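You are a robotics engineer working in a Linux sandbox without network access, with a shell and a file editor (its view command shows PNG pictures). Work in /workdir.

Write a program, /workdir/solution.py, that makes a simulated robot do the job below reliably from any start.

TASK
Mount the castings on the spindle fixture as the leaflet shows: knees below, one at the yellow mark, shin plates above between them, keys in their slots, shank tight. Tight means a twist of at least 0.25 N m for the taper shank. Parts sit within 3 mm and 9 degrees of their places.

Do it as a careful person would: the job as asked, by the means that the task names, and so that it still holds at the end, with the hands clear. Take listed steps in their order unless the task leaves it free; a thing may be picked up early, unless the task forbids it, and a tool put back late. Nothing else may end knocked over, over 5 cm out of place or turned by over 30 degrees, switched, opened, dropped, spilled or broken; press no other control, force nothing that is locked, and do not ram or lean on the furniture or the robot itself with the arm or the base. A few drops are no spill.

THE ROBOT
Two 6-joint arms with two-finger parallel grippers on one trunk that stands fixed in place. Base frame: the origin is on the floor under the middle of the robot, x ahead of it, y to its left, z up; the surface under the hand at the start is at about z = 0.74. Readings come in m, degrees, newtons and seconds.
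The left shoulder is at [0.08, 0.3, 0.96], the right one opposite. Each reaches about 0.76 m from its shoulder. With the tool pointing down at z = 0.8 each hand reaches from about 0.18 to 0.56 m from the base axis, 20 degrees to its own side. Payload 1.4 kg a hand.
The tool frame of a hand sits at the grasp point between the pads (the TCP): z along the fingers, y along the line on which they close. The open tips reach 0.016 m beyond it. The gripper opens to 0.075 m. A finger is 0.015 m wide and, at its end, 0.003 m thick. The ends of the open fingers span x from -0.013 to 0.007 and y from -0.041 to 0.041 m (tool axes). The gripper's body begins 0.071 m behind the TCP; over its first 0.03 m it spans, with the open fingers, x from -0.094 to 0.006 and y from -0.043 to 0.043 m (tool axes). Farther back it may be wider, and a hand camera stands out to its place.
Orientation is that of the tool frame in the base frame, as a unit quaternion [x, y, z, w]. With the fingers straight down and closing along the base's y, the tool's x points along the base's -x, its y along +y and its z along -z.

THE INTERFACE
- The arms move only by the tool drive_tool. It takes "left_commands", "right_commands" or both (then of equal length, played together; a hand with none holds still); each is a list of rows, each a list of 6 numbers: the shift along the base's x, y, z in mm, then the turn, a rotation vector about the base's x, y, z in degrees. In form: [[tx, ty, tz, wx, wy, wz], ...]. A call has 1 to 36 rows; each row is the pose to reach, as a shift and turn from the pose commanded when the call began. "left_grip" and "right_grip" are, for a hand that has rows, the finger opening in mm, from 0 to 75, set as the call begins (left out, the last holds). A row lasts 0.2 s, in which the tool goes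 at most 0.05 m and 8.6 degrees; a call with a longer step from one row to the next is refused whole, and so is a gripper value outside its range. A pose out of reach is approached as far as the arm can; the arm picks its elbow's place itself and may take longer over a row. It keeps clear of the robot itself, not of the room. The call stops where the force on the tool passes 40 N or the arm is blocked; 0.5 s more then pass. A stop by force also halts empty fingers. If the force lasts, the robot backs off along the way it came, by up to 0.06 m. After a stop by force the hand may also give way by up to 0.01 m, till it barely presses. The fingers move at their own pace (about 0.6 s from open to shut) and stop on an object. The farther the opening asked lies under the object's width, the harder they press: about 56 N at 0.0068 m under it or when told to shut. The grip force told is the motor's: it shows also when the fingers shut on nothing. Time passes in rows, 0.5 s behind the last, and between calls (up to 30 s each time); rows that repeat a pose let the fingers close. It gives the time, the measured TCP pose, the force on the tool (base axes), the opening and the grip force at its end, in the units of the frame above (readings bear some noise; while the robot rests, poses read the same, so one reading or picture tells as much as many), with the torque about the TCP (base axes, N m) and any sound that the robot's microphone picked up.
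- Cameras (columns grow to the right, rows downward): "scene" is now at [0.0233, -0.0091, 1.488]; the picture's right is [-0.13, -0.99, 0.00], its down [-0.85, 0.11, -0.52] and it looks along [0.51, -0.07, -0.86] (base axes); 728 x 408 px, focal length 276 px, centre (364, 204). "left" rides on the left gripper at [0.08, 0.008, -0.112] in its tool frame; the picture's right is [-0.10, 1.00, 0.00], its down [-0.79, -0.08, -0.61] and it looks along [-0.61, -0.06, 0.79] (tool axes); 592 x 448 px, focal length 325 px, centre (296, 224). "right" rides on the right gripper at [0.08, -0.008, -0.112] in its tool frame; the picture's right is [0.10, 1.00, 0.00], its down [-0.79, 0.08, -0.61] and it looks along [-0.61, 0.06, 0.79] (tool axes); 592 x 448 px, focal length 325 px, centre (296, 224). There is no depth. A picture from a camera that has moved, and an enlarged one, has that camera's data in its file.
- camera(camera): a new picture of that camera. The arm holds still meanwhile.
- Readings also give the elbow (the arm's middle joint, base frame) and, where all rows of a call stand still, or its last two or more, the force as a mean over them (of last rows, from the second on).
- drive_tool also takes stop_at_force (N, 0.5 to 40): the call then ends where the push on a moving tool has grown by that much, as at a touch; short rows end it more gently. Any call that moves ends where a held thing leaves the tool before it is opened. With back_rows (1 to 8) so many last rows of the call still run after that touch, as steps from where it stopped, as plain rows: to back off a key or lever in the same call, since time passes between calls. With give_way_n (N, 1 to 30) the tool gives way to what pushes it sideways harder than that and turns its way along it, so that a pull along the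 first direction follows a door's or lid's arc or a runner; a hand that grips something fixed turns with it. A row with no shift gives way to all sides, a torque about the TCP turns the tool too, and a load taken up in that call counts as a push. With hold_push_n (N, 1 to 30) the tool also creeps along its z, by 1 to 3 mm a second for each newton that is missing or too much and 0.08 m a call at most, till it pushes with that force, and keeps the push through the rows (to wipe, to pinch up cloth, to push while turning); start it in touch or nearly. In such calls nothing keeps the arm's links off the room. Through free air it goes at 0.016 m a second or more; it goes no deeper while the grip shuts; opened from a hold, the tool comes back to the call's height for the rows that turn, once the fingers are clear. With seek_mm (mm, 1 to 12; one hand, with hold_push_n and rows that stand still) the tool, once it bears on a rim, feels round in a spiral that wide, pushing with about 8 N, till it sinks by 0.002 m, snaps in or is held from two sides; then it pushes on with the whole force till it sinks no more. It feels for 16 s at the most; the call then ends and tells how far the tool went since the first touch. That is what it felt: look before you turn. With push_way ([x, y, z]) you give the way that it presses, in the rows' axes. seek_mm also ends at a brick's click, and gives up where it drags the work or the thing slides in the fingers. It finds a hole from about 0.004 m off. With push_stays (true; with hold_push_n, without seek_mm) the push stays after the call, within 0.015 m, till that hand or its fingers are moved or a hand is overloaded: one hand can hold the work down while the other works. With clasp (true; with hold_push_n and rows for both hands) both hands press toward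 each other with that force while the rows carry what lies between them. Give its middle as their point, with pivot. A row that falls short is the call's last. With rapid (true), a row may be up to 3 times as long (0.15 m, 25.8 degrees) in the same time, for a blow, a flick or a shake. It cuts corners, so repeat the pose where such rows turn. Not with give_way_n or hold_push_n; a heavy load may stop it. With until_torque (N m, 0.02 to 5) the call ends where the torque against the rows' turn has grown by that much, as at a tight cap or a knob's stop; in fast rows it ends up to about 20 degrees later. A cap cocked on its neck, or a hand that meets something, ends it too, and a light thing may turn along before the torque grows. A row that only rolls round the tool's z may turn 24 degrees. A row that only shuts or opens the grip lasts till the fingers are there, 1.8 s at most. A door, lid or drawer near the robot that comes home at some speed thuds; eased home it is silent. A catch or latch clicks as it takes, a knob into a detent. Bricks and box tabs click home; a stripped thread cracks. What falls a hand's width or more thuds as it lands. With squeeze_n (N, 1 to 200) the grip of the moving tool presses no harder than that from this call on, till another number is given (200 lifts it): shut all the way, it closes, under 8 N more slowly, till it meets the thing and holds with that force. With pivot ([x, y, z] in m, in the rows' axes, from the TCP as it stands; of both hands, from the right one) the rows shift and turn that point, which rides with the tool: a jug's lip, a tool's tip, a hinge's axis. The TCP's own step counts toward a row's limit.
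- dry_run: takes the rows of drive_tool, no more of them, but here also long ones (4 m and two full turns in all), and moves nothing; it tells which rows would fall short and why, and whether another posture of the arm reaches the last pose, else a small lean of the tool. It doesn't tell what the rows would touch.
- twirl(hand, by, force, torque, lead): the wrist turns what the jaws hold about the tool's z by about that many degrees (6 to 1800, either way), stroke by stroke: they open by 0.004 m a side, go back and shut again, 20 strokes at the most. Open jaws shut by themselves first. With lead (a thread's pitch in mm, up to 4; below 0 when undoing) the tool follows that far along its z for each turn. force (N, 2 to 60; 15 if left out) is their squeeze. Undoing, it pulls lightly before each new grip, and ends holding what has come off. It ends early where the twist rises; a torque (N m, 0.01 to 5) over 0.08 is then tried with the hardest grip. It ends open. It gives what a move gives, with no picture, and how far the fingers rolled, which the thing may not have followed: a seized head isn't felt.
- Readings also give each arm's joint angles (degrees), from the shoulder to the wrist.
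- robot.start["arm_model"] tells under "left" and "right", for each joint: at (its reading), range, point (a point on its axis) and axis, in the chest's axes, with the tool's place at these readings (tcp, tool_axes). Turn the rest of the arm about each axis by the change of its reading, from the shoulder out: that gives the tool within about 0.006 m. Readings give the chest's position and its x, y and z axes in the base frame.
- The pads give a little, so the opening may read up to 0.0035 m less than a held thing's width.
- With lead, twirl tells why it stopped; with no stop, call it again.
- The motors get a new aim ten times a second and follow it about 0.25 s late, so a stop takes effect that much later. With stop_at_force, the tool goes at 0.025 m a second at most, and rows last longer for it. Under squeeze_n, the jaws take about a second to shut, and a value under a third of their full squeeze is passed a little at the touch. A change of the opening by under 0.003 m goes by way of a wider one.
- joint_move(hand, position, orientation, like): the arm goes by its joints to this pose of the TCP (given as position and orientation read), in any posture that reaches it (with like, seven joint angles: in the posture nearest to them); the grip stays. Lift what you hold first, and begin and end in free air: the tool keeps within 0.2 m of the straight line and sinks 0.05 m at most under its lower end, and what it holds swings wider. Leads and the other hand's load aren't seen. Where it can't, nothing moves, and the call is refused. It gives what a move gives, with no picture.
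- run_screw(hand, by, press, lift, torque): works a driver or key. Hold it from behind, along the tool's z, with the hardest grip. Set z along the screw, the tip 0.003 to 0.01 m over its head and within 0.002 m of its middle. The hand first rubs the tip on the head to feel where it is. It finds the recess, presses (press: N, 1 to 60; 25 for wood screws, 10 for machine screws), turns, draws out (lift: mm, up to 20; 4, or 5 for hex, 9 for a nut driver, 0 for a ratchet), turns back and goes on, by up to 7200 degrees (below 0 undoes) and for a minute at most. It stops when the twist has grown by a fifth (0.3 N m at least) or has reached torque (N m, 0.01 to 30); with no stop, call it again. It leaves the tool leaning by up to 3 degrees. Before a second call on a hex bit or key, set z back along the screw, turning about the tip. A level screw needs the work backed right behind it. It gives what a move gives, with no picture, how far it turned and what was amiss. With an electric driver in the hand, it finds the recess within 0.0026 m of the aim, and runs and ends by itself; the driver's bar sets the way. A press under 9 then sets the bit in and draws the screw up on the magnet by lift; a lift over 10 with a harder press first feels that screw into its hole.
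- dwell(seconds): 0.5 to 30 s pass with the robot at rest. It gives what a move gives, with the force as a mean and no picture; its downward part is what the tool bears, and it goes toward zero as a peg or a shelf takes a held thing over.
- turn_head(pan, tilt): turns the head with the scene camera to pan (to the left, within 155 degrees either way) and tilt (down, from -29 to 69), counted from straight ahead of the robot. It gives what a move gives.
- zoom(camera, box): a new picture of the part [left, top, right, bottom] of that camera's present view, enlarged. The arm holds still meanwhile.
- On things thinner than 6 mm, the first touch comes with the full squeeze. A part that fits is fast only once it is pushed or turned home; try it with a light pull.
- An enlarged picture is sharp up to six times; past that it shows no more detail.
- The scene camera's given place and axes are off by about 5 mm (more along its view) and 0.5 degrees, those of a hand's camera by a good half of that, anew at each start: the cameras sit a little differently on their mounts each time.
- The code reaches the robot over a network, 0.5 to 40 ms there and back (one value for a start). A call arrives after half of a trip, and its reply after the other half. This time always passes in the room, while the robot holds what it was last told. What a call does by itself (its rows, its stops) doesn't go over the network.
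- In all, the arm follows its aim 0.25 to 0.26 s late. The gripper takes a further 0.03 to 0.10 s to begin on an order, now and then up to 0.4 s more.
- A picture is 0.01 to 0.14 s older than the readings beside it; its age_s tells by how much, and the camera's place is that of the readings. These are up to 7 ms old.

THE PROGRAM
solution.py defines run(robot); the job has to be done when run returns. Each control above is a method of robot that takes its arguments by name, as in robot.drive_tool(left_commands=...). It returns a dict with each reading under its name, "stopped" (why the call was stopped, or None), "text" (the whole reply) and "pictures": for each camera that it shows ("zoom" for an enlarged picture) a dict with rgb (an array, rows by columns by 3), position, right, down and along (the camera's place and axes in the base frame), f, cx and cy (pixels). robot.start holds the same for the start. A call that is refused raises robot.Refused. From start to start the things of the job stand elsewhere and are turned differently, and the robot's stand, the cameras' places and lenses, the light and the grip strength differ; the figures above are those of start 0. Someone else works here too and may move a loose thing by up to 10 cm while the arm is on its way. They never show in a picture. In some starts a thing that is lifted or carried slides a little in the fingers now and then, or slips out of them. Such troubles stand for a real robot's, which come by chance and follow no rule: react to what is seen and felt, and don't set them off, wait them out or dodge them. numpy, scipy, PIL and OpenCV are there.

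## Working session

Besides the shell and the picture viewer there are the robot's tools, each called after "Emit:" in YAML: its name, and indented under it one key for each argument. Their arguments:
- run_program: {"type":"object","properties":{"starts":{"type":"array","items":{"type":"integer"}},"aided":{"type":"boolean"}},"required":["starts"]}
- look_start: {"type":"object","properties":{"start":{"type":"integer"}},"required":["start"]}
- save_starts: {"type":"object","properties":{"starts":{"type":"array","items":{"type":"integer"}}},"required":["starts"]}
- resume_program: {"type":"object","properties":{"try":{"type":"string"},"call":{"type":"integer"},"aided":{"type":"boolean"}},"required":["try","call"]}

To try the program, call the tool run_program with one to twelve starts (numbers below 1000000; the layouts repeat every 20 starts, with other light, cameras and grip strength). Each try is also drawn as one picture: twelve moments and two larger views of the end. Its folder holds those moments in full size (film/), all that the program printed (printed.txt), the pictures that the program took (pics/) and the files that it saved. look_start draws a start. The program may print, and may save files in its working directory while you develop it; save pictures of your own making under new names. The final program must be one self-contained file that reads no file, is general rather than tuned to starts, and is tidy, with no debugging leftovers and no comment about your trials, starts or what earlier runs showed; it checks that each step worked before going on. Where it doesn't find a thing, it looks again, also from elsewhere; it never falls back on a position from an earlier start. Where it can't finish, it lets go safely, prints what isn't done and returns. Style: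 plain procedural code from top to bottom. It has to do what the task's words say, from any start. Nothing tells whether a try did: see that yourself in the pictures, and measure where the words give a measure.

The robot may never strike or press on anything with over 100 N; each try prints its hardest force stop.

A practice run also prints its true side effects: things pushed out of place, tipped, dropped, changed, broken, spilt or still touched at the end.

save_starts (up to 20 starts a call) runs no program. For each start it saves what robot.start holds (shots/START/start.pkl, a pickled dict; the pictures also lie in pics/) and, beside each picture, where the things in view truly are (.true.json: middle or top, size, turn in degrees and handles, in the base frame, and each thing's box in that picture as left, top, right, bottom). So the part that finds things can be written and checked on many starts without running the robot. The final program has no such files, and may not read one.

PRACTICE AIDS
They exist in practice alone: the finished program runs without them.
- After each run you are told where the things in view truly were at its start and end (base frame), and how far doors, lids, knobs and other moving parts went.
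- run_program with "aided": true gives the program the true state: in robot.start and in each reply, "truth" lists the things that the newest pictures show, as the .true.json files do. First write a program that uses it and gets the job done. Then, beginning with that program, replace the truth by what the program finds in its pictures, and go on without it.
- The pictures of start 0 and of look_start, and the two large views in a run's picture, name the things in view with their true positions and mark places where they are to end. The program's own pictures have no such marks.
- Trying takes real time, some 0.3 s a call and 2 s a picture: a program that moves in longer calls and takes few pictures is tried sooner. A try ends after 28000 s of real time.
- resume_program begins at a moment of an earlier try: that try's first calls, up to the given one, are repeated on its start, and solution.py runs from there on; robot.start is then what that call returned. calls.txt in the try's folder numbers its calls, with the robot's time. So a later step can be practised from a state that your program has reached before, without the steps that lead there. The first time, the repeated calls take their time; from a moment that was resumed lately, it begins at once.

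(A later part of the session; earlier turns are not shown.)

```bash
cd /workdir && cat src/60_plan.py src/65_arm.py
```

```text
# ---------------------------------------------------------------- choosing grasps, and stops on the way to change them

# Ways to hold a part: directions in which the tool may lean, a point of the part, its x and z on the pads,
# the part's width there, the height that the fingers stay above, and a cost.
STEM_HOLD = (range(0, 360, 45), (0, 0, 8), (0, 9), 10, None, 1)
HOLDS = dict(
    deck=[((0, 180), (33, 0, 6), (0, 11), 17.8, 1.5, 0), ((0, 180), (67, 0, 7), (0, 10), 33, 1.5, 1.5)],
    bush=[((0,), (0, 0, 26), (-1, 7), 24, 17.5, 0), ((90,), (0, 0, 26), (-1, 7), 19, 17.5, 0),
          ((0,), (0, 0, 30), (0, 12), 24, 24, 4), ((90,), (0, 0, 30), (0, 12), 19, 24, 4),
          ((0,), (0, 0, 25), (0, 17), 24, None, 3), ((90,), (0, 0, 25), (0, 17), 19, None, 3),
          ((0,), (0, 0, 8), (0, 11), 24, None, 2), ((90,), (0, 0, 8), (0, 11), 19, None, 2)],
    knee=[((0, 180), (0, 0, 44), (-3, 13), 50.6, None, 0), ((0, 180), (0, 0, 42), (-3, 21), 50.6, None, 3),
          ((90, 270), (0, 0, 42), (-8, -10), 48, None, 1), STEM_HOLD],
    shin=[((0, 180), (1.5, 0, 42), (-3, 4), 59, None, 0), ((90, 270), (-1, 0, 42), (-9, -12), 36.8, None, 0), STEM_HOLD],
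    spacer=[((0,), (0, 0, 50), (-2, 4), 28, None, 0), ((0,), (0, 0, 45), (0, 9), 28, None, 1)],
    collar=[((0,), (0, 0, 11), (0, 9), 42, 4, 0)],
    flange=[((0,), (0, 0, 4), (3, 13), 54, 1.5, 0)],
    shank=[((0,), (0, 0, 10), (1, 10), 41.4, 5, 0)])
STOP_COST, HANDOVER_COST = 3.0, 7.0


@functools.cache
def grasps(kind):
    """Tool poses in the part's axes, with the width and the cost of each."""
    tree, found = cKDTree(SHAPES[kind]["skin"]), []
    for ways, point, (x, z), width, floor, cost in HOLDS[kind]:
        for way, lean in itertools.product(ways, [*range(-170, -20, 10), *range(-20, 60, 5), 57.5, *range(60, 181, 10)]):
            G = turn(Z, way, point) @ turn(Y, 180 - lean) @ pose((-x, 0, -z))
            if floor is not None and -45 < lean < 70:
                G = shifted(G, Z * max(floor - apply(G, FINGER_POINTS)[:, 2].min(), 0))
            if tree.query(apply(G, np.r_[finger_points(width + 7), hand_points(width + 16)]))[0].min() > 2.5:
                found.append((G, width, cost))
    return tuple(map(np.array, zip(*found)))


def opening_for(width, twist=0):
    return np.minimum(width + 16 + 0.7 * abs(twist), 75)


def shortfall(value, scant, ample):
    """A cost that is 0 for an ample value and 1 for a scant one, and soon grows without bound below that."""
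    lack = np.maximum((ample - value) / (ample - scant), 0)
    return np.where(lack > 1.2, np.inf, lack ** 2 + 20 * np.maximum(lack - 1, 0))


def stroke_costs(hand, tools, openings, rise, tree):
    """How awkward it is to go straight down to each of the tool poses; infinite where it can't be done."""
    heights = [pose(Z * z) for z in np.linspace(0, rise, int(rise / 40) + 2 if rise else 1)]
    q, room = posture(hand, tools), np.minimum(leeway(hand, tools), leeway(hand, heights[-1] @ tools))
    costs = 4 * shortfall(room, 0, 12) + 0.3 * (q[:, 4] - np.pi / 2) ** 2 + 0.1 * q[:, 5] ** 2
    tight = np.where(placed(tools, BODY_POINTS[::8])[..., 2].min(1) < TABLE, np.inf, 0)
    for up in heights:
        k = np.flatnonzero(np.isfinite(costs + tight))
        fingers, body = clearances(hand, up @ tools[k], openings[k], tree)
        tight[k] = np.maximum(tight[k], 2 * shortfall(fingers, 2.5, 7) + 4 * shortfall(body, 6, 20))
    return costs + tight


def access(kind, site, tree, twists=(0,)):
    """For each hand and grasp at a site: the least cost, the pose of the part to grasp it as, and the opening.

    A part that stands free may be grasped askew by one of the twists: the closing fingers turn it."""
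    G, widths, _ = grasps(kind)
    centre = apply(site["T"], SHAPES[kind]["middle"])
    poses = np.concatenate([about(centre, np.r_[0, 0, 0, 0, 0, a * RAD]) @ site["T"] @ symmetries(kind) for a in twists])
    askew = np.repeat(twists, len(poses) // len(twists))[:, None]
    tools, openings = (poses[:, None] @ G).reshape(-1, 4, 4), opening_for(widths, askew)
    costs = np.array([stroke_costs(hand, tools, openings.ravel(), site["rise"], tree).reshape(len(poses), -1) for hand in HANDS])
    costs = costs + abs(askew) / 4
    best = costs.argmin(1)
    return costs.min(1), poses[best], openings[best, np.arange(len(G))]


def site_on(support, offset, rims, rise, play=7.5):
    """A place for a part on or in another.

    It comes down from the height rise, may catch at the heights of the rims, and may end askew by so many degrees of play."""
    return dict(T=support["T"] @ offset, support=support, rims=rims, rise=rise, play=play)


def free_places(part, tree):
    """Places on the table with room for the part, the handiest first."""
    need, ahead = SHAPES[part["kind"]]["radius"] + 15, PARTS[0]["T"][0, 3]
    points = grid(300, 20) + (ahead - 120, 0, TABLE)
    points = points[(points[:, 0] > ahead - 160) & (points[:, 0] < ahead + 40)]
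    room = np.minimum(tree.query(points + 8 * Z)[0], need + 40)
    merit, places = np.where(room > need, 3 * room - abs(points[:, 1]) - points[:, 0], -np.inf), []
    while len(places) < 3 and np.isfinite(merit.max()):
        places.append(points[merit.argmax()])
        merit[norm(points - places[-1]) < 70] = -np.inf
    return places


def on_table(T):
    return dict(T=T, support=None, rims=[0], rise=45, play=15)


def stops(part, tree):
    """Sites where the part can be left upright in order to grasp it anew."""
    if part["kind"] not in CASTINGS:
        return [on_table(turn(Z, a, place)) for place in free_places(part, tree) for a in (0, 45, 90, 135)]
    others = [other for other in apart_from(part) if not other.get("lost")]
    holes = [(other, cup, 15) for other in others if other["kind"] == "tray" for cup in CUPS]
    holes += [(other, (0, 0, 17.3), 16.7) for other in others if other["kind"] == "bush" and other.get("mounted")]
    taken = [middle(other) for other in others if other["kind"] in CASTINGS]
    free = [hole for hole in holes if all(norm(point - apply(hole[0]["T"], hole[1]) - 25 * Z) > 58 for point in taken)]
    return [site_on(support, turn(Z, a, point), [depth], 45, 15) for support, point, depth in free
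            for a in range(0, 360, 30) if a % 180 or support["kind"] == "tray"]


def handovers(kind, held):
    """The costs of each hand's grasps if the part comes from the other hand, with that hand's grasp and the part's pose."""
    G, widths, _ = grasps(kind)
    poses = [pose((350, 0, 1040), R) for R in Rotation.random(150, 0).as_matrix()]
    reach = np.array([[4 * shortfall(leeway(hand, T @ G), 5, 20) for T in poses] for hand in HANDS])
    takers = placed(G, np.concatenate([finger_points(opening_for(widths)), np.tile(BODY_POINTS, (len(G), 1, 1))], 1))
    costs, ways = np.full(held.shape, np.inf), {}
    for giver, g in zip(*np.nonzero(held < held.min() + 3)):
        apart = np.full(len(G), np.inf)
        k = np.flatnonzero(G[:, :3, 2] @ G[g, :3, 2] < -0.15)
        giving = cKDTree(apply(G[g], hand_points(opening_for(widths[g]))))
        apart[k] = 3 * shortfall(giving.query(takers[k], distance_upper_bound=20)[0].min(1), 5, 20)
        total = held[giver, g] + reach[giver, :, g, None] + reach[1 - giver] + apart
        for j in np.flatnonzero(total.min(0) < costs[1 - giver]):
            costs[1 - giver, j], ways[1 - giver, j] = total[:, j].min(), (g, poses[total[:, j].argmin()])
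    return costs + HANDOVER_COST, ways


def next_move(part, goal, direct):
    """The first move of the cheapest way to bring the part to the goal, or None."""
    kind, tree = part["kind"], obstacles(apart_from(part))
    G, widths, grasp_costs = grasps(kind)
    grasp_costs = np.tile(grasp_costs.astype(float), (2, 1))
    for hand, failed in SHUNNED:
        grasp_costs[HANDS.index(hand)] += 2 * (norm(rotvec(G @ inv(failed))) < 22 * RAD)
    twists = (0, -12, 12, -24, 24, -34, 34)[:1 if kind not in ("bush", "knee") else 5 if direct else 7]
    held, starts, openings = access(kind, on_table(part["T"]), tree, twists)
    if not np.isfinite(held).any():
        return None
    options, holds = [(*access(kind, goal, tree)[:2], goal)], [(held + grasp_costs, None)]
    if not direct:
        between = [(*access(kind, site, tree)[:2], site) for site in stops(part, tree)]
        for _ in range(3):
            onward = np.min([costs for costs, _, _ in options], 0) + grasp_costs
            options[1:] = [(costs + STOP_COST + (costs + onward).min(), poses, site) for costs, poses, site in between]
    onward = np.array([costs for costs, _, _ in options])
    while not direct and len(holds) < 3 and holds[-1][0].min() + HANDOVER_COST + 3 < min((costs + onward).min() for costs, _ in holds):
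        costs, ways = handovers(kind, holds[-1][0])
        holds.append((costs + grasp_costs, ways))
    total = np.array([costs + onward for costs, _ in holds])
    if not np.isfinite(total).any():
        return None
    count, k, h, g = np.unravel_index(total.argmin(), total.shape)
    move = dict(cost=total.min(), part=part, site=options[k][2], end=options[k][1][h, g], placer=HANDS[h], grips=[])
    for _, ways in holds[count::-1]:
        before, T = ways[h, g] if ways else (None, starts[h, g])
        move["grips"].insert(0, dict(hand=HANDS[h], G=G[g], T=T, width=widths[g], opening=opening_for(widths[g]) if ways else openings[h, g]))
        h, g = 1 - h, before
    return move


def on_spindle(part):
    return norm(apply(inv(PARTS[0]["T"]), middle(part))[:2]) < 9


def best_move(kind, goal):
    """The cheapest next move of a loose part towards the goal.

    One that blocks the goal goes first, then those that the growing stack would shut in."""
    loose = [part for part in PARTS if part["kind"] == kind and not part.get("mounted")]
    loose = [part for part in loose if norm(middle(part)[:2] - goal["T"][:2, 3]) < 25] or loose
    close = [norm(part["T"][:2, 3] - PARTS[0]["T"][:2, 3]) < 110 + SHAPES[kind]["radius"] for part in loose]
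    moves = []
    for urgent, direct in itertools.product((True, False), repeat=2):
        moves += filter(None, [next_move(part, goal, direct or on_spindle(part)) for part, is_close in zip(loose, close) if is_close == urgent])
        if any(move["cost"] < (STOP_COST + 2 if direct else 12) for move in moves):
            break
    return min(moves, key=lambda move: move["cost"], default=None)


# ---------------------------------------------------------------- where the hands truly are

def joint_terms(hand, q):
    """How each joint moves the tool, and the torque of the arm's weight on it."""
    frames, s = links(hand, q), SIDE[hand]
    axes = np.array([T[:3, :3] @ axis for T, axis in zip(frames, (Z * s, Y, Y, Y, X * s, Z * s))])
    p = np.array([T[:3, 3] for T in frames])
    centres = np.array([p[0], (p[1] + p[2]) / 2, (p[2] + p[3]) / 2, apply(frames[3], (0, 0, 55)), p[4], apply(frames[5], (5, 0, 75))])
    weights = np.array([0, 1.4, 1.0, 0.47, 0.4, 0.7]) * 9.81e-3
    torque = [-weights[j:] @ (centres[j:] - p[j]) @ np.cross(Z, axes[j]) for j in range(6)]
    return np.c_[np.cross(axes, p[6] - p[:6]), axes].T, np.array(torque)


def joint_errors(hand, q):
    e = ARMS[hand]["error"]
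    return e[OFFSET] + e[SAG] * joint_terms(hand, q)[1] + e[BACKLASH] * ARMS[hand]["play"]


def true_pose(hand, T):
    """Where the tool is when it reads T."""
    e, q = ARMS[hand]["error"], inverse(hand, T)
    return changed(tool_at(hand, q + joint_errors(hand, q)), e[REST])


def reading_for(hand, T):
    """The reading at which the tool truly is at T, or as near as it gets with the elbow a little bent."""
    q = posture(hand, changed(T, -ARMS[hand]["error"][REST]))
    q = q - joint_errors(hand, q)
    q[1:4] += max(FOREARM_KINK + 8 * RAD - q[2], 0) * np.array([-0.49, 1, -0.51])
    return forward(hand, np.clip(q, LIMITS[:, 0] + RAD, LIMITS[:, 1] - RAD))


def tool(hand):
    return true_pose(hand, ARMS[hand]["read"])


def error_effect(hand):
    """How each of the errors shifts and turns the tool where it is now."""
    arm, T = ARMS[hand], tool(hand)
    J, torque = joint_terms(hand, posture(hand, T))
    base = np.eye(6)
    base[:3, 3:] = np.cross(np.eye(3), T[:3, 3] - ROOT[hand]).T
    return np.c_[J, J * torque, J * arm["play"], base, np.r_[T[:3, :3], np.zeros((3, 3))], np.eye(6)]


def reading(reply, hand):
    return pose(np.array(reply[hand + "_position"]) * 1000, Rotation.from_quat(reply[hand + "_orientation"]).as_matrix())


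def take_readings(reply, hand, path):
    """Notes where a hand got to along the path of commands; what it holds went with it."""
    arm, T = ARMS[hand], reading(reply, hand)
    q = inverse(hand, np.array([arm["read"], *path, T]))
    q[1:-1] += q[-1] - q[-2]
    step = difference(T, arm["read"])
    for change in np.diff(q if norm(step[:3]) > 8 else q[[0, -1]], axis=0):
        arm["play"] = np.clip(arm["play"] - change / (0.3 * RAD), -1, 1)
    keep = np.ones(len(ERROR_SPREAD))
    keep[REST] = 0.95 * np.exp(-norm(step[:3]) / 200 - norm(step[3:]) / 0.7)
    arm["error"] = arm["error"] * keep
    arm["doubt"] = arm["doubt"] * np.outer(keep, keep) + np.diag((1 - keep ** 2 + 1e-5) * ERROR_SPREAD ** 2)
    arm.update(read=T, opening=reply[hand + "_grip_width"] * 1000, twist=reply[hand + "_moment"][2])
    if arm["part"]:
        arm["part"]["T"] = tool(hand) @ arm["hold"]
        if arm["opening"] < 3:
            arm["part"]["lost"], arm["part"] = "dropped", None


# ---------------------------------------------------------------- moving

STIFFNESS = np.array([80, 80, 80, 10, 10, 10]) * 1000.0
FRICTION = np.array([0.22, 0.2, 0.32, 0.32, 0.32, 0.3]) * RAD


def recover(robot, reply):
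    """After a stop the commanded poses aren't known: they are set to those that are read. The stack may have been hit."""
    for hand, arm in ARMS.items():
        T = reading(reply, hand)
        arm.update(command=T, aim=T, sent=inverse(hand, T), lead=np.zeros(6))
        with contextlib.suppress(robot.Refused):
            reply = robot.joint_move(hand=hand, position=reply[hand + "_position"], orientation=reply[hand + "_orientation"],
                                     like=reply[hand + "_joint angles"])
        take_readings(reply, hand, [])
    if STACK[0]:
        STACK[0]["lost"] = True


def drive(robot, hand, commands, grip=None, **options):
    """Sends a hand along commanded poses. False if it was stopped."""
    arm, path = ARMS[hand], []
    for start, T in zip([arm["command"], *commands], commands):
        step = difference(T, start)
        count = int(max(norm(step[:3]) / 48, norm(step[3:]) / (8.4 * RAD))) + 1
        path += [changed(start, step * (k + 1) / count) for k in range(count)]
    if grip is not None:
        options[hand + "_grip"] = float(grip)
    for k in range(0, len(path), 36):
        rows = [(difference(T, arm["command"]) / (1, 1, 1, RAD, RAD, RAD)).tolist() for T in path[k:k + 36]]
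        reply = robot.drive_tool(**{hand + "_commands": rows}, **options)
        take_readings(reply, hand, path[k:k + 36])
        if reply["stopped"] or "out of reach" in reply["text"]:
            recover(robot, reply)
            return False
        arm["command"] = path[k:k + 36][-1]
    return True


def paced(poses, pace):
    """Rows through the poses, at most so many mm apart, that start and end gently."""
    steps = np.array([difference(b, a) for a, b in zip(poses, poses[1:])])
    marks = np.r_[0, np.cumsum(np.maximum(norm(steps[:, :3]) / pace, norm(steps[:, 3:]) / (7.5 * RAD)) + 1e-6)]
    count = int(marks[-1] + 2.3)
    speeds = np.minimum(1, np.minimum(np.arange(count) + 1.5, np.arange(count, 0, -1)) / 2.5)
    at = np.interp(np.cumsum(speeds) / speeds.sum() * marks[-1], marks, np.arange(len(marks))) - 1e-9
    return [changed(poses[int(a)], steps[int(a)] * (a % 1)) for a in at]


def next_command(hand, T, press):
    """The command that brings the soft joints to the reading T: ahead of their friction, and bearing the held part.

    With press, the part is also pushed straight down at its middle by so many newtons."""
    arm, q = ARMS[hand], inverse(hand, T)
    J, torque = joint_terms(hand, q)
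    arm["lead"] = np.clip(arm["lead"] + (q - arm["sent"]) / (0.75 * FRICTION), -1, 1)
    arm.update(aim=T, sent=q)
    force, lever = -press * Z, np.zeros(3)
    if arm["part"]:
        force = force + WEIGHT[arm["part"]["kind"]] * Z
        lever = T[:3, :3] @ apply(arm["hold"], SHAPES[arm["part"]["kind"]]["middle"] * Z)
    q = q + np.r_[force, np.cross(lever, force)] @ J / STIFFNESS
    return forward(hand, q + arm["lead"] * (FRICTION + abs(torque) * (0, 0.035 * RAD, 0, 0, 0, 0)))


def glide(robot, hand, poses, pace, grip=None, press=0, **options):
    """Takes the tool straight from pose to pose, by so many mm a row."""
    aims = paced([ARMS[hand]["aim"], *(reading_for(hand, changed(T, ARMS[hand]["trim"])) for T in poses)], pace)
    return drive(robot, hand, [next_command(hand, T, press) for T in aims], grip, **options)


def trim(hand, T, gain):
    """Learns from a miss of the pose T how far the tool trails its commands."""
    most = np.diag(spread(12, 15, 3, 3))
    ARMS[hand]["trim"] = np.clip(ARMS[hand]["trim"] + gain * difference(T, tool(hand)), -most, most)


def settle(robot, hand, T, within, tries):
    """Corrects the tool until it is so near to T; its height counts for less."""
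    for _ in range(tries):
        if norm(difference(T, tool(hand))[:3] * (1, 1, 0.6)) > within:
            trim(hand, T, 0.7)
            glide(robot, hand, [T], 4)


def other(hand):
    return HANDS[hand == "left"]


def arms_gap(hand, tools):
    """How far the arm keeps from the other one in each of these tool poses, up to 50 mm."""
    tree = cKDTree(arm_points(other(hand), tool(other(hand))))
    hand_gap = tree.query(placed(tools, hand_points()), distance_upper_bound=50)[0].min(-1)
    return np.minimum(hand_gap, tree.query(arm_line(hand, tools))[0].min(-1) - ARM_RADIUS).clip(max=50)


def ways_off(hand, T):
    """The posture at T, and postures by way of which the arm may leave it: above it, nearer the shoulder, or behind the tool."""
    out = unit((T[:3, 3] - ROOT[hand]) * (1, 1, 0))
    shifts = [up * Z - back * out for up, back in ((0, 0), (35, 8), (80, 20), (150, 50), (230, 110), (30, 60), (90, 130))]
    q = posture(hand, np.array([shifted(T, shift) for shift in (*shifts, 20 * Z - 70 * T[:3, 2])]))
    return np.clip(q, *LIMITS.T + ARMS[hand]["error"][OFFSET])


def route(hand, T, opening=0):
    """Tool poses on a short way to T that keeps clear of everything."""
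    arm, start = ARMS[hand], tool(hand)
    tree = obstacles(apart_from(arm["part"]), arm_points(other(hand), tool(other(hand))))
    load = apply(arm["hold"], thinned(SHAPES[arm["part"]["kind"]]["skin"], 9)) if arm["part"] else np.zeros((1, 3))
    vias = [ways_off(hand, end) for end in (start, T)]
    ways = [np.array([vias[0][0], a, b, vias[1][0]]) for a, b in itertools.product(*vias)]
    spans = [norm(np.diff(way, axis=0) * (450, 350, 300, 200, 170, 100)) for way in ways]
    best = (np.inf, None, None)
    for span, way in sorted(zip(spans, ways), key=lambda pair: pair[0].sum()):
        if span.sum() < best[0]:
            q = np.concatenate([np.linspace(a, b, int(length / 25) + 2)[1:] for a, b, length in zip(way, way[1:], span)])
            tools = np.array([tool_at(hand, each) for each in [way[0], *q]])
            gaps = np.array([*clearances(hand, tools, max(opening, arm["opening"]), tree, 25), gap(tools, [load], tree, 25), arms_gap(hand, tools) / 2])
            wanted = np.minimum(*(gaps[:, [k]] + 0.3 * norm(tools[:, :3, 3] - tools[k, :3, 3]) for k in (0, -1)))
            lack = np.maximum(1 - (gaps + 1) / np.clip(wanted, 3, 25), 0)
            cost = span.sum() + 1500 * lack.max() ** 2 + 100 * (lack ** 2).sum()
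            if cost < best[0]:
                best = (cost, tools[1:], lack.max(1))
    log("travel", hand, T[:3, 3], "lack", best[2][3], best[2][:3].max())
    return best[1]


def travel(robot, hand, T, grip=None):
    """Takes a hand through free air to T. False if it doesn't get there, or loses what it holds."""
    arm, load = ARMS[hand], ARMS[hand]["part"]
    arm["trim"] = arm["trim"] / 2
    for _ in range(3):
        arrived = glide(robot, hand, route(hand, T, grip or 0), 24 if load else 34, grip)
        if arrived or arm["part"] is not load or norm(difference(T, tool(hand))[:3]) < 25:
            return arm["part"] is load
        glide(robot, hand, [shifted(tool(hand), 40 * Z - 30 * unit(tool(hand)[:3, 3] - ROOT[hand]))], 15)
    return False
```

```bash
cd /workdir && cat src/70_look.py src/80_act.py
```

```text
# ---------------------------------------------------------------- looking

def camera_pose(picture):
    axes = np.array([picture["right"], picture["down"], picture["along"]]).T
    return pose(np.array(picture["position"]) * 1000, Rotation.from_matrix(axes).as_matrix())


def view_of(picture, T, hands=()):
    return dict(rgb=picture["rgb"], f=picture["f"], centre=np.array([picture["cx"], picture["cy"]]) - 0.5, T=T, hands=list(hands), levels={})


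def start_arm(robot, hand):
    """Sets up a hand's state; the fingers in its own picture tell how its camera is mounted."""
    T, picture = reading(robot.start, hand), robot.start["pictures"][hand]
    view, opening = view_of(picture, inv(T) @ camera_pose(picture)), robot.start[hand + "_grip_width"] * 1000
    fingers, upper, fits = gripper_things(np.eye(4), opening)[:2], dict(view, rgb=view["rgb"][:330], levels={}), []
    for depth in (-10, -5, 0, 5, 10):
        D = pose(depth * view["T"][:3, 2])
        D = search(reduced(upper, 1), moved(D, fingers), 12)[0] @ D
        E, share, _ = align([upper], moved(D, fingers), spread(4, 4, 0.05, 0.05), scales=(1.2, 0.6, 0.3, 0.3))
        fits.append((share, E @ D))
    share, D = max(fits, key=lambda fit: fit[0])
    log("mount", hand, share, D[:3, 3])
    ARMS[hand] = dict(read=T, command=T, aim=T, sent=inverse(hand, T), trim=np.zeros(6), lead=np.zeros(6), play=np.zeros(6),
                      opening=opening, part=None, lens=view, mount=inv(D) @ view["T"],
                      error=np.zeros(len(ERROR_SPREAD)), doubt=np.diag(ERROR_SPREAD ** 2))


def aim(view, hand):
    view.update(T=tool(hand) @ ARMS[hand]["mount"], hands=[thing for each in HANDS for thing in gripper_things(tool(each), ARMS[each]["opening"])])
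    return view


def snap(robot, hand, point, size):
    """A picture from a hand's camera that spans so many mm round the point."""
    lens = aim(ARMS[hand]["lens"], hand)
    frame = np.array(lens["rgb"].shape[1::-1])
    half = frame / 2 * np.clip(lens["f"] * size / norm(point - lens["T"][:3, 3]) / frame[1], 1 / 6, 0.999)
    centre = np.clip(project(lens, point), half, frame - half)
    return aim(view_of(robot.zoom(camera=hand, box=np.r_[centre - half, centre + half].tolist())["pictures"]["zoom"], None), hand)


def take_bearings(view, hand, landmarks, rough=False):
    """Learns the arm's errors from where the landmarks show in its camera's view (a Kalman step).

    If they fit poorly and none of them can have been moved, it trusts less what it has learnt so far, and seeks them more widely."""
    arm, A = ARMS[hand], error_effect(hand)
    shapes, others = things(landmarks), things(apart_from(*landmarks))
    points = outline(view, shapes, others + view["hands"], 1000)[0]
    if len(points) < 40:
        return
    centre, plenty = np.median(points, 0), len(points) > 400
    least, best = 0.34 if plenty else 0.45, None
    A[:3] += np.cross(A[3:].T, centre - tool(hand)[:3, 3]).T
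    for distrust in (0, 0.003, 0.1) if plenty and all(part.get("mounted") for part in landmarks) else (0,):
        doubt = arm["doubt"] + distrust * np.diag(ERROR_SPREAD ** 2)
        S = A @ doubt @ A.T
        reach = 3 * np.sqrt(np.trace(S[:3, :3]))
        D = search(reduced(view, level_for(view, centre, 1.3)), shapes, reach, others + view["hands"])[0] if reach > 9 else np.eye(4)
        first = np.linalg.solve(np.linalg.cholesky(S), S[:, :3] @ np.linalg.solve(S[:3, :3], D[:3, 3]))
        scales = (4, 2.6, 1.3, 1.3, 0.6, 0.3)[0 if rough else 1 if distrust else 3:]
        D, share, firm = align([view], shapes, np.linalg.cholesky(S), others, centre, scales, first)
        log("bearings", hand, share, apply(D, centre) - centre, rotvec(D) / RAD, "reach", reach, len(points))
        if share > max(least, 0.43 if distrust else 0):
            least, best = share + 0.04, (doubt, S, np.r_[apply(D, centre) - centre, rotvec(D)], firm)
        if share > 0.46:
            break
    if best:
        doubt, S, change, firm = best
        firm = np.linalg.solve(np.eye(6) + firm @ (S + spread(0.2, 0.2, 0.1, 0.1) ** 2), firm) * (not rough)
        arm["error"] = arm["error"] - doubt @ A.T @ np.linalg.solve(S, change)
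        arm["doubt"] = doubt - doubt @ A.T @ (firm + firm.T) / 2 @ A @ doubt
        aim(view, hand)
        if arm["part"]:
            arm["part"]["T"] = tool(hand) @ arm["hold"]


def measure(views, part, doubt, reach=0, centre=None, guesses=(), ample=0.12):
    """Corrects a part's pose from the views; False if they don't show it there.

    Unless it fits amply well, the guesses at how it may have moved are tried too."""
    others, least, fits = things(apart_from(part)), SEEN[part["kind"]], []
    for guess in (np.eye(4), *guesses):
        shapes = moved(guess, things([part]))
        shifts = [search(reduced(view, level_for(view, middle(part), 0.8)), shapes, reach, others + view["hands"])[0] for view in views if reach]
        for D in [np.eye(4)] + [D for D in shifts if norm(D[:3, 3]) > 2]:
            E, share, _ = align(views, moved(D, shapes), doubt, others, centre, (1.2, 0.6, 0.3, 0.3))
            fits.append((share, E @ D @ guess))
        share, D = max(fits, key=lambda fit: fit[0])
        if share > least + ample:
            break
    log("measure", part["kind"], share, apply(D, middle(part)) - middle(part), rotvec(D) / RAD, views=views, part=part, D=D)
    if share > least:
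        part["T"] = D @ part["T"]
    return share > least


def looking_pose(point, way, slope, distance):
    """The tool pose in which its camera looks past the fingers at the point, in that direction and so steeply down."""
    T = turn(Z, way) @ turn(Y, 105 + slope)
    return shifted(T, point - distance * rot(Z * way * RAD) @ rot(Y * slope * RAD) @ X - apply(T, (80, 0, -112)))


def watch(robot, hand, points, others, keep_off=(), sides=(), distances=(330, 400, 470)):
    """Puts a hand where its camera sees the points past the other things, and not along the given directions.

    It keeps off the other arm, also in the given poses of that arm's tool."""
    centre, now = points.mean(0), tool(hand)
    tools = np.array([now] + [looking_pose(centre, *each) for each in itertools.product(range(-120, 121, 10), (20, 30, 40, 52), distances)])
    tree = obstacles(PARTS, *(arm_points(other(hand), T) for T in (tool(other(hand)), *keep_off)))
    costs = 2 * shortfall(leeway(hand, tools), 3, 15)
    k = np.flatnonzero(np.isfinite(costs))
    costs[k] += 3 * shortfall(np.minimum(*clearances(hand, tools[k], 75, tree, 80)), 42, 80)
    for k in np.flatnonzero(np.isfinite(costs)):
        lens = dict(ARMS[hand]["lens"], T=tools[k] @ ARMS[hand]["mount"])
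        ray = centre - lens["T"][:3, 3]
        lost = hidden(lens["T"][:3, 3], points - 14 * unit(ray), others + gripper_things(tools[k], 75)) | ~inside(lens, project(lens, points), 25)
        costs[k] += 6 * lost.mean() + norm(ray) / 200 + norm(tools[k, :3, 3] - now[:3, 3]) / 1000 + 0.4 * (k > 0)
        costs[k] += max([4 * (unit(ray) @ side) ** (2 * len(sides) ** 2) for side in sides], default=0)
    log("watch", hand, costs.min(), costs[0])
    for k in costs.argsort()[:min(np.isfinite(costs).sum(), 30)]:
        if k == 0:
            return
        if arms_gap(hand, route(hand, tools[k], 75)).min() > min(35, arms_gap(hand, now) - 3):
            travel(robot, hand, tools[k], 75)
            return
    park(robot, hand)


def park(robot, hand):
    """Swings a hand aside, out of the head camera's view of the table."""
    T = turn(Z, -72 * SIDE[hand], (170, -620 * SIDE[hand], 1000)) @ turn(Y, 160)
    if norm(difference(T, tool(hand))[:3]) > 40:
        travel(robot, hand, T)


def make_way(robot, hand, T, further=()):
    """Sends the other hand aside if it is in this one's way to T, or of its further poses."""
    if arms_gap(hand, np.array([T, *further])).min() < 40 or arms_gap(hand, route(hand, T)).min() < 35:
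        park(robot, other(hand))


def overview(robot):
    """An enlarged view of the whole table from the head, with the hands aside."""
    for hand in HANDS:
        park(robot, hand)
    picture = robot.start["pictures"]["scene"]
    frame = np.array(picture["rgb"].shape[1::-1])
    size = frame * picture["f"] / 1200
    corners = [frame / 2 + size * (i, j) for j in (-1, 0) for i in (-1.5, -0.5, 0.5)]
    tiles = [robot.zoom(camera="scene", box=np.r_[corner, corner + size].tolist())["pictures"]["zoom"] for corner in corners]
    view = stitched([view_of(tile, camera_pose(tile)) for tile in tiles])
    return view | (PARTS[0]["head"] if PARTS else regions(reduced(view, 1)))


def find_fixture(robot):
    """Finds the fixture and its yellow mark. As it stands level on the table, it tells how the head camera truly sits."""
    for pan, tilt in ((0, 58), (0, 54), (12, 60), (-12, 60)):
        robot.turn_head(pan=pan, tilt=tilt)
        view = overview(robot)
        for fixture in find(view, "fixture", 1, []):
            seen = align([view], things([fixture]), spread(5, 8, 0.7, 1), scales=(1.3, 0.7, 0.7))[0] @ fixture["T"]
            level = turn(Z, np.arctan2(seen[1, 0], seen[0, 0]) / RAD, (*seen[:2, 3], TABLE))
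            view["T"] = level @ inv(seen) @ view["T"]
            PARTS.append(dict(kind="fixture", T=level, mounted=True, head={key: view[key] for key in ("T", "table", "foreign")}))
            CLUTTER.append(clutter(view))
            return view
    return None


def missing(kind):
    return COUNT[kind] - sum(part["kind"] == kind for part in PARTS)


def survey(robot, view=None, doubted=None):
    """Checks the loose parts from the head camera, and finds those that stand elsewhere now, except of a doubted kind."""
    view = view or overview(robot)
    PARTS[:] = [part for part in PARTS if not part.get("lost")]
    for part in [part for part in PARTS if not part.get("mounted")]:
        others = apart_from(part)
        if hidden(view["T"][:3, 3], outline(view, things([part]), (), 200)[0], things(others)).mean() < 0.5:
            if align([view], things([part]), spread(2, 0.3, 0.2, 3), things(others), scales=(1.3, 0.7, 0.7))[1] < SEEN[part["kind"]]:
                PARTS[:] = others
    for kind in COUNT:
        PARTS.extend(find(view, kind, missing(kind) * (kind != doubted), PARTS))
    log("survey", [(kind, missing(kind)) for kind in COUNT if missing(kind)], views=[view])
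    return view


def wide_view(robot, hand, spot, sides=()):
    """A hand's view of the surroundings of a spot, from another side than those given."""
    park(robot, other(hand))
    watch(robot, hand, grid(25, 25) + spot, things(PARTS), (), sides, (260, 320, 400))
    view = snap(robot, hand, spot, 450)
    take_bearings(view, hand, PARTS)
    return view


def close_views(robot, spot, size):
    """Views of a spot from three sides, by the nearer hand."""
    hand, views = HANDS[int(spot[1] < 0)], []
    for _ in range(3):
        wide_view(robot, hand, spot, [unit(spot - view["T"][:3, 3]) for view in views])
        views.append(snap(robot, hand, spot, size))
    return views


def hiding_places(robot, view, kind):
    """Where a missing part may be: at what the overview leaves unexplained, or behind the stack."""
    places = spots(view, kind, PARTS)[:8]
    yield from places[:1]
    if places:
        fits = matches([view], kind, places, PARTS, attitudes(kind, False) + attitudes(kind, True))
        yield from [middle(fit) for k, fit in enumerate(fits) if all(norm(middle(fit) - middle(better)) > 30 for better in fits[:k])][:2]
    behind = PARTS[0]["T"][:3, 3] + (70, 0, 20)
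    for hand in HANDS:
        seen = spots(wide_view(robot, hand, behind, [X]), kind, PARTS)
        yield from [spot for spot in seen if norm(spot - behind) < 150 and norm(np.concatenate(CLUTTER) - spot).min() > 25][:2]
    yield from places[1:5]


def hunt(robot, view, kind):
    """Looks closely at place after place for a missing part, standing or fallen."""
    visited = []
    for spot in hiding_places(robot, view, kind):
        if all(norm(spot - before) > 20 for before in visited):
            visited.append(spot)
            views = close_views(robot, spot, 90 + 2 * SHAPES[kind]["radius"])
            part = max((matches(views, kind, [spot], PARTS, attitudes(kind, fallen))[0] for fallen in (False, True)), key=lambda fit: fit["score"])
            log("NOTE hunt", kind, spot, part["score"], middle(part), part["T"][2, 2], views=views)
            half_turn = part["T"] @ turn(Z, 180) @ inv(part["T"])
            if part["score"] > SEEN[kind] + 0.1 * (kind not in CASTINGS) and measure(views, part, spread(2, 2, 3, 3), guesses=[half_turn], ample=1):
                PARTS.append(part)
                return True
    return False


def find_missing(robot, view):
    for kind in COUNT:
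        while missing(kind) and kind != "tray" and hunt(robot, view, kind):
            pass


def calibrate(robot, hand):
    """Looks at the fixture from a few sides to learn the arm's errors."""
    centre = PARTS[0]["T"][:3, 3] + 40 * Z
    bearing = np.arctan2(*(centre - ROOT[hand])[1::-1]) / RAD
    for way, slope in ((45, 50), (0, 50), (20, 35)):
        travel(robot, hand, looking_pose(centre, bearing + SIDE[hand] * way, slope, 380), 75)
        view = snap(robot, hand, centre, 400)
        take_bearings(view, hand, PARTS[:1], rough=True)
        take_bearings(view, hand, PARTS)
    park(robot, hand)


# ---------------------------------------------------------------- picking and placing

# How much a part that bears others may have shifted, and how far around it is sought.
PLAY = dict(deck=(spread(0.03, 0.03, 0.3, 1), 0), bush=(spread(0.7, 0.3, 0.3, 2), 0), tray=(spread(2, 0.3, 0.1, 1), 10))


def set_grip(robot, hand, opening, **options):
    drive(robot, hand, [ARMS[hand]["command"]], opening, **options)


def follow_decks(views, leaving_out):
    """A deck has some play on the hexagon: measures how each has turned, with all that it bears. True if that is much."""
    turned = False
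    for deck in [part for part in STACK if part and part["kind"] == "deck"]:
        places = [(part, apply(inv(deck["T"]), middle(part))) for part in apart_from(PARTS[0], leaving_out)]
        group = [part for part, place in places if norm(place[:2]) < 80 and 0 < place[2] < 62]
        D, share, _ = align(views, things(group), spread(0.01, 0.01, 0.01, 1.5), things(apart_from(*group)), deck["T"][:3, 3], (1.3, 0.6, 0.3))
        if abs(rotvec(D)[2]) > 0.3 * RAD: log("deck", share, rotvec(D)[2] / RAD, (rotvec(D @ deck["T"] @ inv(PARTS[0]["T"]))[2] / RAD + 30) % 60 - 30)
        if share > 0.33:
            turned |= abs(rotvec(D)[2]) > 0.4 * RAD
            for part in group:
                part["T"] = D @ part["T"]
    return turned


def look(robot, hands, point, leaving_out=None, size=200):
    """Views of the point from the hands' cameras, set right on the parts around it."""
    views = [snap(robot, hand, point, size) for hand in hands]
    near_stack = norm(point[:2] - PARTS[0]["T"][:2, 3]) < 90
    for _ in range(3):
        for view, hand in zip(views, hands):
            take_bearings(view, hand, [part for part in apart_from(leaving_out) if part.get("mounted") or not near_stack])
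        if not (near_stack and follow_decks(views, leaving_out)):
            break
    return views


def close_on(robot, grip, T, back):
    """Brings the open fingers to T and shuts them. If they miss the part, they go back the way they came."""
    hand = grip["hand"]
    glide(robot, hand, [shifted(T, 35 * back), T], 10)
    settle(robot, hand, T, 1.7, 4)
    log("pick off", difference(tool(hand), T)[:3])
    if norm(difference(tool(hand), T)[:3]) < 5:
        set_grip(robot, hand, 0)
        log("width", ARMS[hand]["opening"], grip["width"], difference(tool(hand), T)[:3])
        if -5 < ARMS[hand]["opening"] - grip["width"] < 3:
            return True
        set_grip(robot, hand, grip["opening"])
    glide(robot, hand, [shifted(T, 45 * back)], 10)
    return False


def way_out(hand, T):
    """Tool poses that lift the held part by 45 mm; a fallen one goes sideways out from under whatever hangs over it."""
    arm = ARMS[hand]
    tree = obstacles(apart_from(arm["part"]))
    points = apply(T, np.r_[hand_points(arm["opening"]), apply(arm["hold"], thinned(SHAPES[arm["part"]["kind"]]["skin"], 4))])

    def cost(via):
        path = np.r_[np.linspace(0 * via, via, 5)[1:], np.linspace(via, (*via[:2], 45), 8)[1:]]
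        gaps = tree.query(points + path[:, None], distance_upper_bound=3)[0]
        return np.maximum(3 - gaps, 0).sum(1) @ norm(np.diff(path, axis=0, prepend=0)) + 5 * norm(via[:2])

    via = 22 * Z
    if arm["part"]["T"][2, 2] < 0.9 and cost(via) > 40:
        via = min((grid(36, 9)[:, None] + np.outer((4, 11, 22), Z)).reshape(-1, 3), key=cost)
    if via[:2].any(): log("NOTE way out", via, cost(via), cost(22 * Z))
    return [shifted(T, via), shifted(T, (*via[:2], 45))]


def pick(robot, part, grip):
    """Grasps the part and lifts it, unless it is on the spindle already."""
    hand, arm = grip["hand"], ARMS[grip["hand"]]
    grasp = inv(part["T"]) @ grip["T"] @ grip["G"]
    hover = shifted(part["T"] @ grasp, 45 * Z)
    make_way(robot, hand, hover, [part["T"] @ grasp])
    if not travel(robot, hand, hover, grip["opening"]):
        return False
    trim(hand, hover, 0.5)
    if not (measure(look(robot, [hand], middle(part)), part, spread(4, 0.5, 0.5, 8), 8) and close_on(robot, grip, part["T"] @ grasp, Z)):
        part["lost"] = not on_spindle(part)
        return False
    T = part["T"] @ grasp
    arm.update(part=part, hold=inv(grip["G"]), width=arm["opening"])
    if not on_spindle(part):
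        glide(robot, hand, way_out(hand, T), 8)
        log("lifted", part["kind"], difference(tool(hand), shifted(T, 45 * Z))[:3], arm["trim"] / RAD)
    return arm["part"] is part


def hand_over(robot, part, grip):
    """Passes the part to the other hand in the air."""
    taker, giver, T = grip["hand"], other(grip["hand"]), grip["T"] @ grip["G"]
    park(robot, taker)
    if not (travel(robot, giver, grip["T"] @ inv(ARMS[giver]["hold"])) and travel(robot, taker, T @ pose(-110 * Z), grip["opening"])):
        return False
    for distance in (50, 30):
        glide(robot, taker, [T @ pose(-distance * Z)], 12)
        settle(robot, taker, T @ pose(-distance * Z), 2.5, 1)
        if not (ARMS[giver]["part"] and meet(robot, giver)):
            return False
        T = part["T"] @ grip["G"]
    if not close_on(robot, grip, T, -T[:3, 2]):
        return False
    release(robot, giver, -60 * tool(giver)[:3, 2])
    ARMS[taker].update(part=part, hold=inv(grip["G"]), width=ARMS[taker]["opening"])
    glide(robot, taker, [T @ pose(-40 * Z)], 12)
    return ARMS[taker]["part"] is part


def measure_hold(views, hand):
    """Measures how the part has shifted and swung between the fingers."""
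    arm, T = ARMS[hand], tool(hand) @ pose(8 * Z)
    doubt = block_diag(T[:3, :3], T[:3, :3]) @ np.diag([3, 1, 3, 1.5 * RAD, 6 * RAD, 1.5 * RAD])
    swings = [T @ turn(Y, a) @ inv(T) for a in (12, -12, 24, -24, 36, -36, 50, -50)]
    seen = measure(views, arm["part"], doubt, 6, T[:3, 3], swings)
    arm["hold"] = inv(tool(hand)) @ arm["part"]["T"]
    return seen


def meet(robot, giver):
    """Both hands look at the part that one of them holds, and the other takes its bearings from it."""
    part = ARMS[giver]["part"]
    own, facing = (snap(robot, hand, middle(part), 150) for hand in (giver, other(giver)))
    measure_hold([own], giver)
    ARMS[other(giver)]["doubt"][REST, REST] += spread(2.5, 2.5, 0.5, 0.5) ** 2
    take_bearings(facing, other(giver), [part])
    return measure_hold([own, facing], giver)


def spiral(T, centre, radius, degrees):
    """Poses that spiral out from T and back, while they twist to and fro about the centre."""
    return [about(centre, np.sin(a / 8) ** 0.7 * np.r_[radius * np.cos(a), radius * np.sin(a), 0, 0, 0, degrees * RAD * np.sin(a / 2)]) @ T
            for a in np.linspace(1, 8 * np.pi - 1e-6, 24)]


def seated(move, height=0):
    """The tool pose that holds the part so high above its seat."""
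    support = move["site"]["support"]
    return shifted((support["T"] if support else np.eye(4)) @ move["seat"] @ inv(ARMS[move["placer"]]["hold"]), height * Z)


def off_seat(move):
    """How far the held part is from its seat."""
    hold = ARMS[move["placer"]]["hold"]
    return difference(tool(move["placer"]) @ hold, seated(move) @ hold)


def line_up(robot, move):
    """Measures how the part sits in the fingers, and where its site is. False if it can't go in as it is held."""
    hand, part, support = move["placer"], move["part"], move["site"]["support"]
    views = look(robot, HANDS if support else [hand], part["T"][:3, 3], part)
    if support and support is not PARTS[0] and not measure(views, support, *PLAY[support["kind"]], support["T"][:3, 3]):
        support["lost"] = True
        return False
    seen = measure_hold(views, hand)
    log("off", off_seat(move) / (1, 1, 1, RAD, RAD, RAD), ARMS[hand]["trim"] / RAD)
    if norm(rotvec(ARMS[hand]["hold"] @ move["grips"][-1]["G"])) < 8 * RAD:
        return seen
    tools = np.array([seated(move, 2), seated(move, move["site"]["rims"][0] + 5)])
    gaps = clearances(hand, tools, ARMS[hand]["width"] + 8, obstacles(apart_from(part)))
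    log("NOTE swung", rotvec(ARMS[hand]["hold"] @ move["grips"][-1]["G"]) / RAD, np.min(gaps), leeway(hand, tools).min())
    return seen and np.min(gaps) > 2 and leeway(hand, tools).min() > -3


def work_in(robot, move):
    """Lowers the part into its site, in short steps past each rim. Where it bears, it is pressed lightly and worked about."""
    hand, arm, rims = move["placer"], ARMS[move["placer"]], move["site"]["rims"]
    stalls, stride, height = 0, 8, off_seat(move)[2]
    while arm["part"] and stalls < 3 and height > 1.8 + 0.6 * stalls:
        rim = max([0, *(rim for rim in rims if rim < height + 5)])
        goal = max(min(rim - 4, height - 6), height - stride, -2.5)
        glide(robot, hand, [seated(move, goal)], 2 + (height - goal) / 8)
        log("down", goal, off_seat(move) / (1, 1, 1, RAD, RAD, RAD))
        stride = min(2 * stride, 26)
        if off_seat(move)[2] > max(goal + 3, 1.8):
            poses = spiral(seated(move, off_seat(move)[2] - 1), move["part"]["T"][:3, 3], 2.5 + stalls, 3 + 3 * stalls)
            glide(robot, hand, poses, 2 + stalls, press=2.5 + stalls / 2)
            log("eased", off_seat(move) / (1, 1, 1, RAD, RAD, RAD))
            stride = 7
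        stalls = stalls + 1 if off_seat(move)[2] > height - 2.5 else 0
        height = min(height, off_seat(move)[2])
    return height < 3.2


def release(robot, hand, away=40 * Z):
    """Lets go where the hand is, and draws it away."""
    T = tool(hand)
    glide(robot, hand, [T], 4)
    ARMS[hand]["part"] = None
    glide(robot, hand, [T], 4, min(ARMS[hand]["opening"] + 14, 75))
    glide(robot, hand, [shifted(T, away)], 10)


def insert(robot, move):
    """Lines the held part up with its site by sight, and lets it in."""
    hand, arm, depth = move["placer"], ARMS[move["placer"]], move["site"]["rims"][0]
    for _ in range(4):
        if off_seat(move)[2] > depth - 4:
            glide(robot, hand, [seated(move, depth + 10)], 8)
            settle(robot, hand, seated(move, depth + 10), 2.5, 1)
        if not (arm["part"] and line_up(robot, move)):
            return False
        if off_seat(move)[2] > depth - 4 and depth:
            glide(robot, hand, [seated(move, depth + 3)], 4)
            settle(robot, hand, seated(move, depth + 3), 1.2, 2)
            log("settled", off_seat(move) / (1, 1, 1, RAD, RAD, RAD))
        if work_in(robot, move):
            return True
    return False


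def centre_deck(robot, move):
    """With the casting that it still holds in its bush, the hand turns the deck to the middle of its play on the hexagon."""
    hand, deck, push = move["placer"], move["site"]["deck"], 0
    for _ in range(5):
        look(robot, HANDS, move["part"]["T"][:3, 3], move["part"])
        off = (rotvec(deck["T"] @ inv(PARTS[0]["T"]))[2] / RAD + 30) % 60 - 30
        log("NOTE deck yaw", off, push)
        if abs(off) < 1 or not ARMS[hand]["part"]:
            break
        push = np.clip((push if push * off < 0 else -np.sign(off)) - off, -6, 6)
        glide(robot, hand, [about(deck["T"][:3, 3], np.r_[0, 0, 0, 0, 0, push * RAD]) @ seated(move, 1)], 2)
    if push:
        glide(robot, hand, [seated(move)], 2)


def sits(robot, part, site, wanted, views):
    """Measures where the part has come to rest; True if it is down at the wanted pose. If it seems not to be, it is looked at from more sides."""
    guesses = [part["T"] @ inv(wanted), *(pose(rim * Z) for rim in site["rims"] if rim > 0)]
    turns = slice(3, 5 if len(symmetries(part["kind"])) > 3 else 6)
    for closer in (False, True):
        part["T"] = wanted
        seen = measure(close_views(robot, middle(part), 200) if closer else views, part, spread(1, 1.5, 1.5, 4), 5, guesses=guesses)
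        part["lost"], off = not seen and "dropped", difference(part["T"], wanted)
        log("PLACED", part["kind"], off[:3], off[3:] / RAD)
        if seen and norm(off[:2]) < 5 and -6 < off[2] < 2.7 and norm(off[turns]) < site["play"] * RAD:
            if site["support"] is PARTS[0]:
                part["T"] = changed(site["T"], off * (0, 0, part["kind"] == "shank", 0, 0, 1))
            return True
    return False


def watch_site(robot, move):
    """Sends the free hand to watch the site."""
    hand, site = move["placer"], move["site"]
    points = apply(move["end"], grid(10, 10)) + (site["rims"][0] + 3) * Z
    around = things(apart_from(move["part"])) + gripper_things(seated(move, site["rims"][0] + 5), ARMS[hand]["width"])
    own_side = unit(move["end"][:3, 3] - (seated(move) @ ARMS[hand]["mount"])[:3, 3])
    watch(robot, other(hand), np.r_[points, points + 15 * Z], around, [seated(move, up) for up in (0, 60, site["rise"] + 20)], [own_side])


def place(robot, move):
    """Brings the held part to its site and lets go of it there. If it doesn't go in at all, the hand keeps it."""
    hand, part, site, arm = move["placer"], move["part"], move["site"], ARMS[move["placer"]]
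    move["seat"] = inv(site["support"]["T"]) @ move["end"] if site["support"] else move["end"]
    if not (on_spindle(part) and site["support"] is PARTS[0]):
        make_way(robot, hand, seated(move, site["rise"]), [seated(move)])
        if not travel(robot, hand, seated(move, site["rise"])):
            return False
        trim(hand, seated(move, site["rise"]), 0.7)
    if site["support"]:
        watch_site(robot, move)
    if insert(robot, move):
        if "deck" in site and sum(bool(each) for each, kind in zip(STACK, ORDER) if kind == part["kind"]) == 2:
            centre_deck(robot, move)
    elif arm["part"]:
        if not site["support"]:
            work_in(robot, move)
        elif off_seat(move)[2] > site["rims"][0] - 4:
            glide(robot, hand, [shifted(tool(hand), 25 * Z)], 8)
            return False
    if arm["part"] and part["kind"] == "shank" and site["support"]:
        start_thread(robot, hand)
    release(robot, hand)
    wanted = seated(move) @ arm["hold"]
    return sits(robot, part, site, wanted, look(robot, HANDS if site["support"] else [hand], apply(wanted, SHAPES[part["kind"]]["middle"]), part))


def put_aside(robot, hand, upright):
    """Sets the held part down where there is room: upright at a stop, or else on the table as it is held."""
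    arm, part = ARMS[hand], ARMS[hand]["part"]
    tree, grip = obstacles(apart_from(part)), dict(G=inv(arm["hold"]), width=arm["width"])
    turns = [(turn(Z, a) @ turn(Y, lean) @ arm["hold"])[:3, :3] for a in range(-90, 91, 30) for lean in (180, 160, 140)]
    sites = stops(part, tree) if upright else [on_table(resting(part["kind"], R, spot, [])) for spot in free_places(part, tree) for R in turns]
    ends = [(site, site["T"] @ S) for site in sites for S in symmetries(part["kind"])[:None if upright else 1]]
    tools = np.array([T @ grip["G"] for _, T in ends]).reshape(-1, 4, 4)
    costs = stroke_costs(hand, tools, np.full(len(tools), opening_for(arm["width"])), 45, tree)
    log("NOTE aside", upright, costs.min(initial=99))
    if np.isfinite(costs).any():
        site, end = ends[costs.argmin()]
        place(robot, dict(part=part, placer=hand, site=site, end=end, grips=[grip]))


def carry_out(robot, move):
    """One move: a part is picked, passed from hand to hand if need be, and placed."""
    part, (first, *later) = move["part"], move["grips"]
    done = pick(robot, part, first) and all(hand_over(robot, part, grip) for grip in later) and place(robot, move)
    for hand, upright in itertools.product(HANDS, (True, False)):
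        if ARMS[hand]["part"]:
            put_aside(robot, hand, upright)
    return done
```

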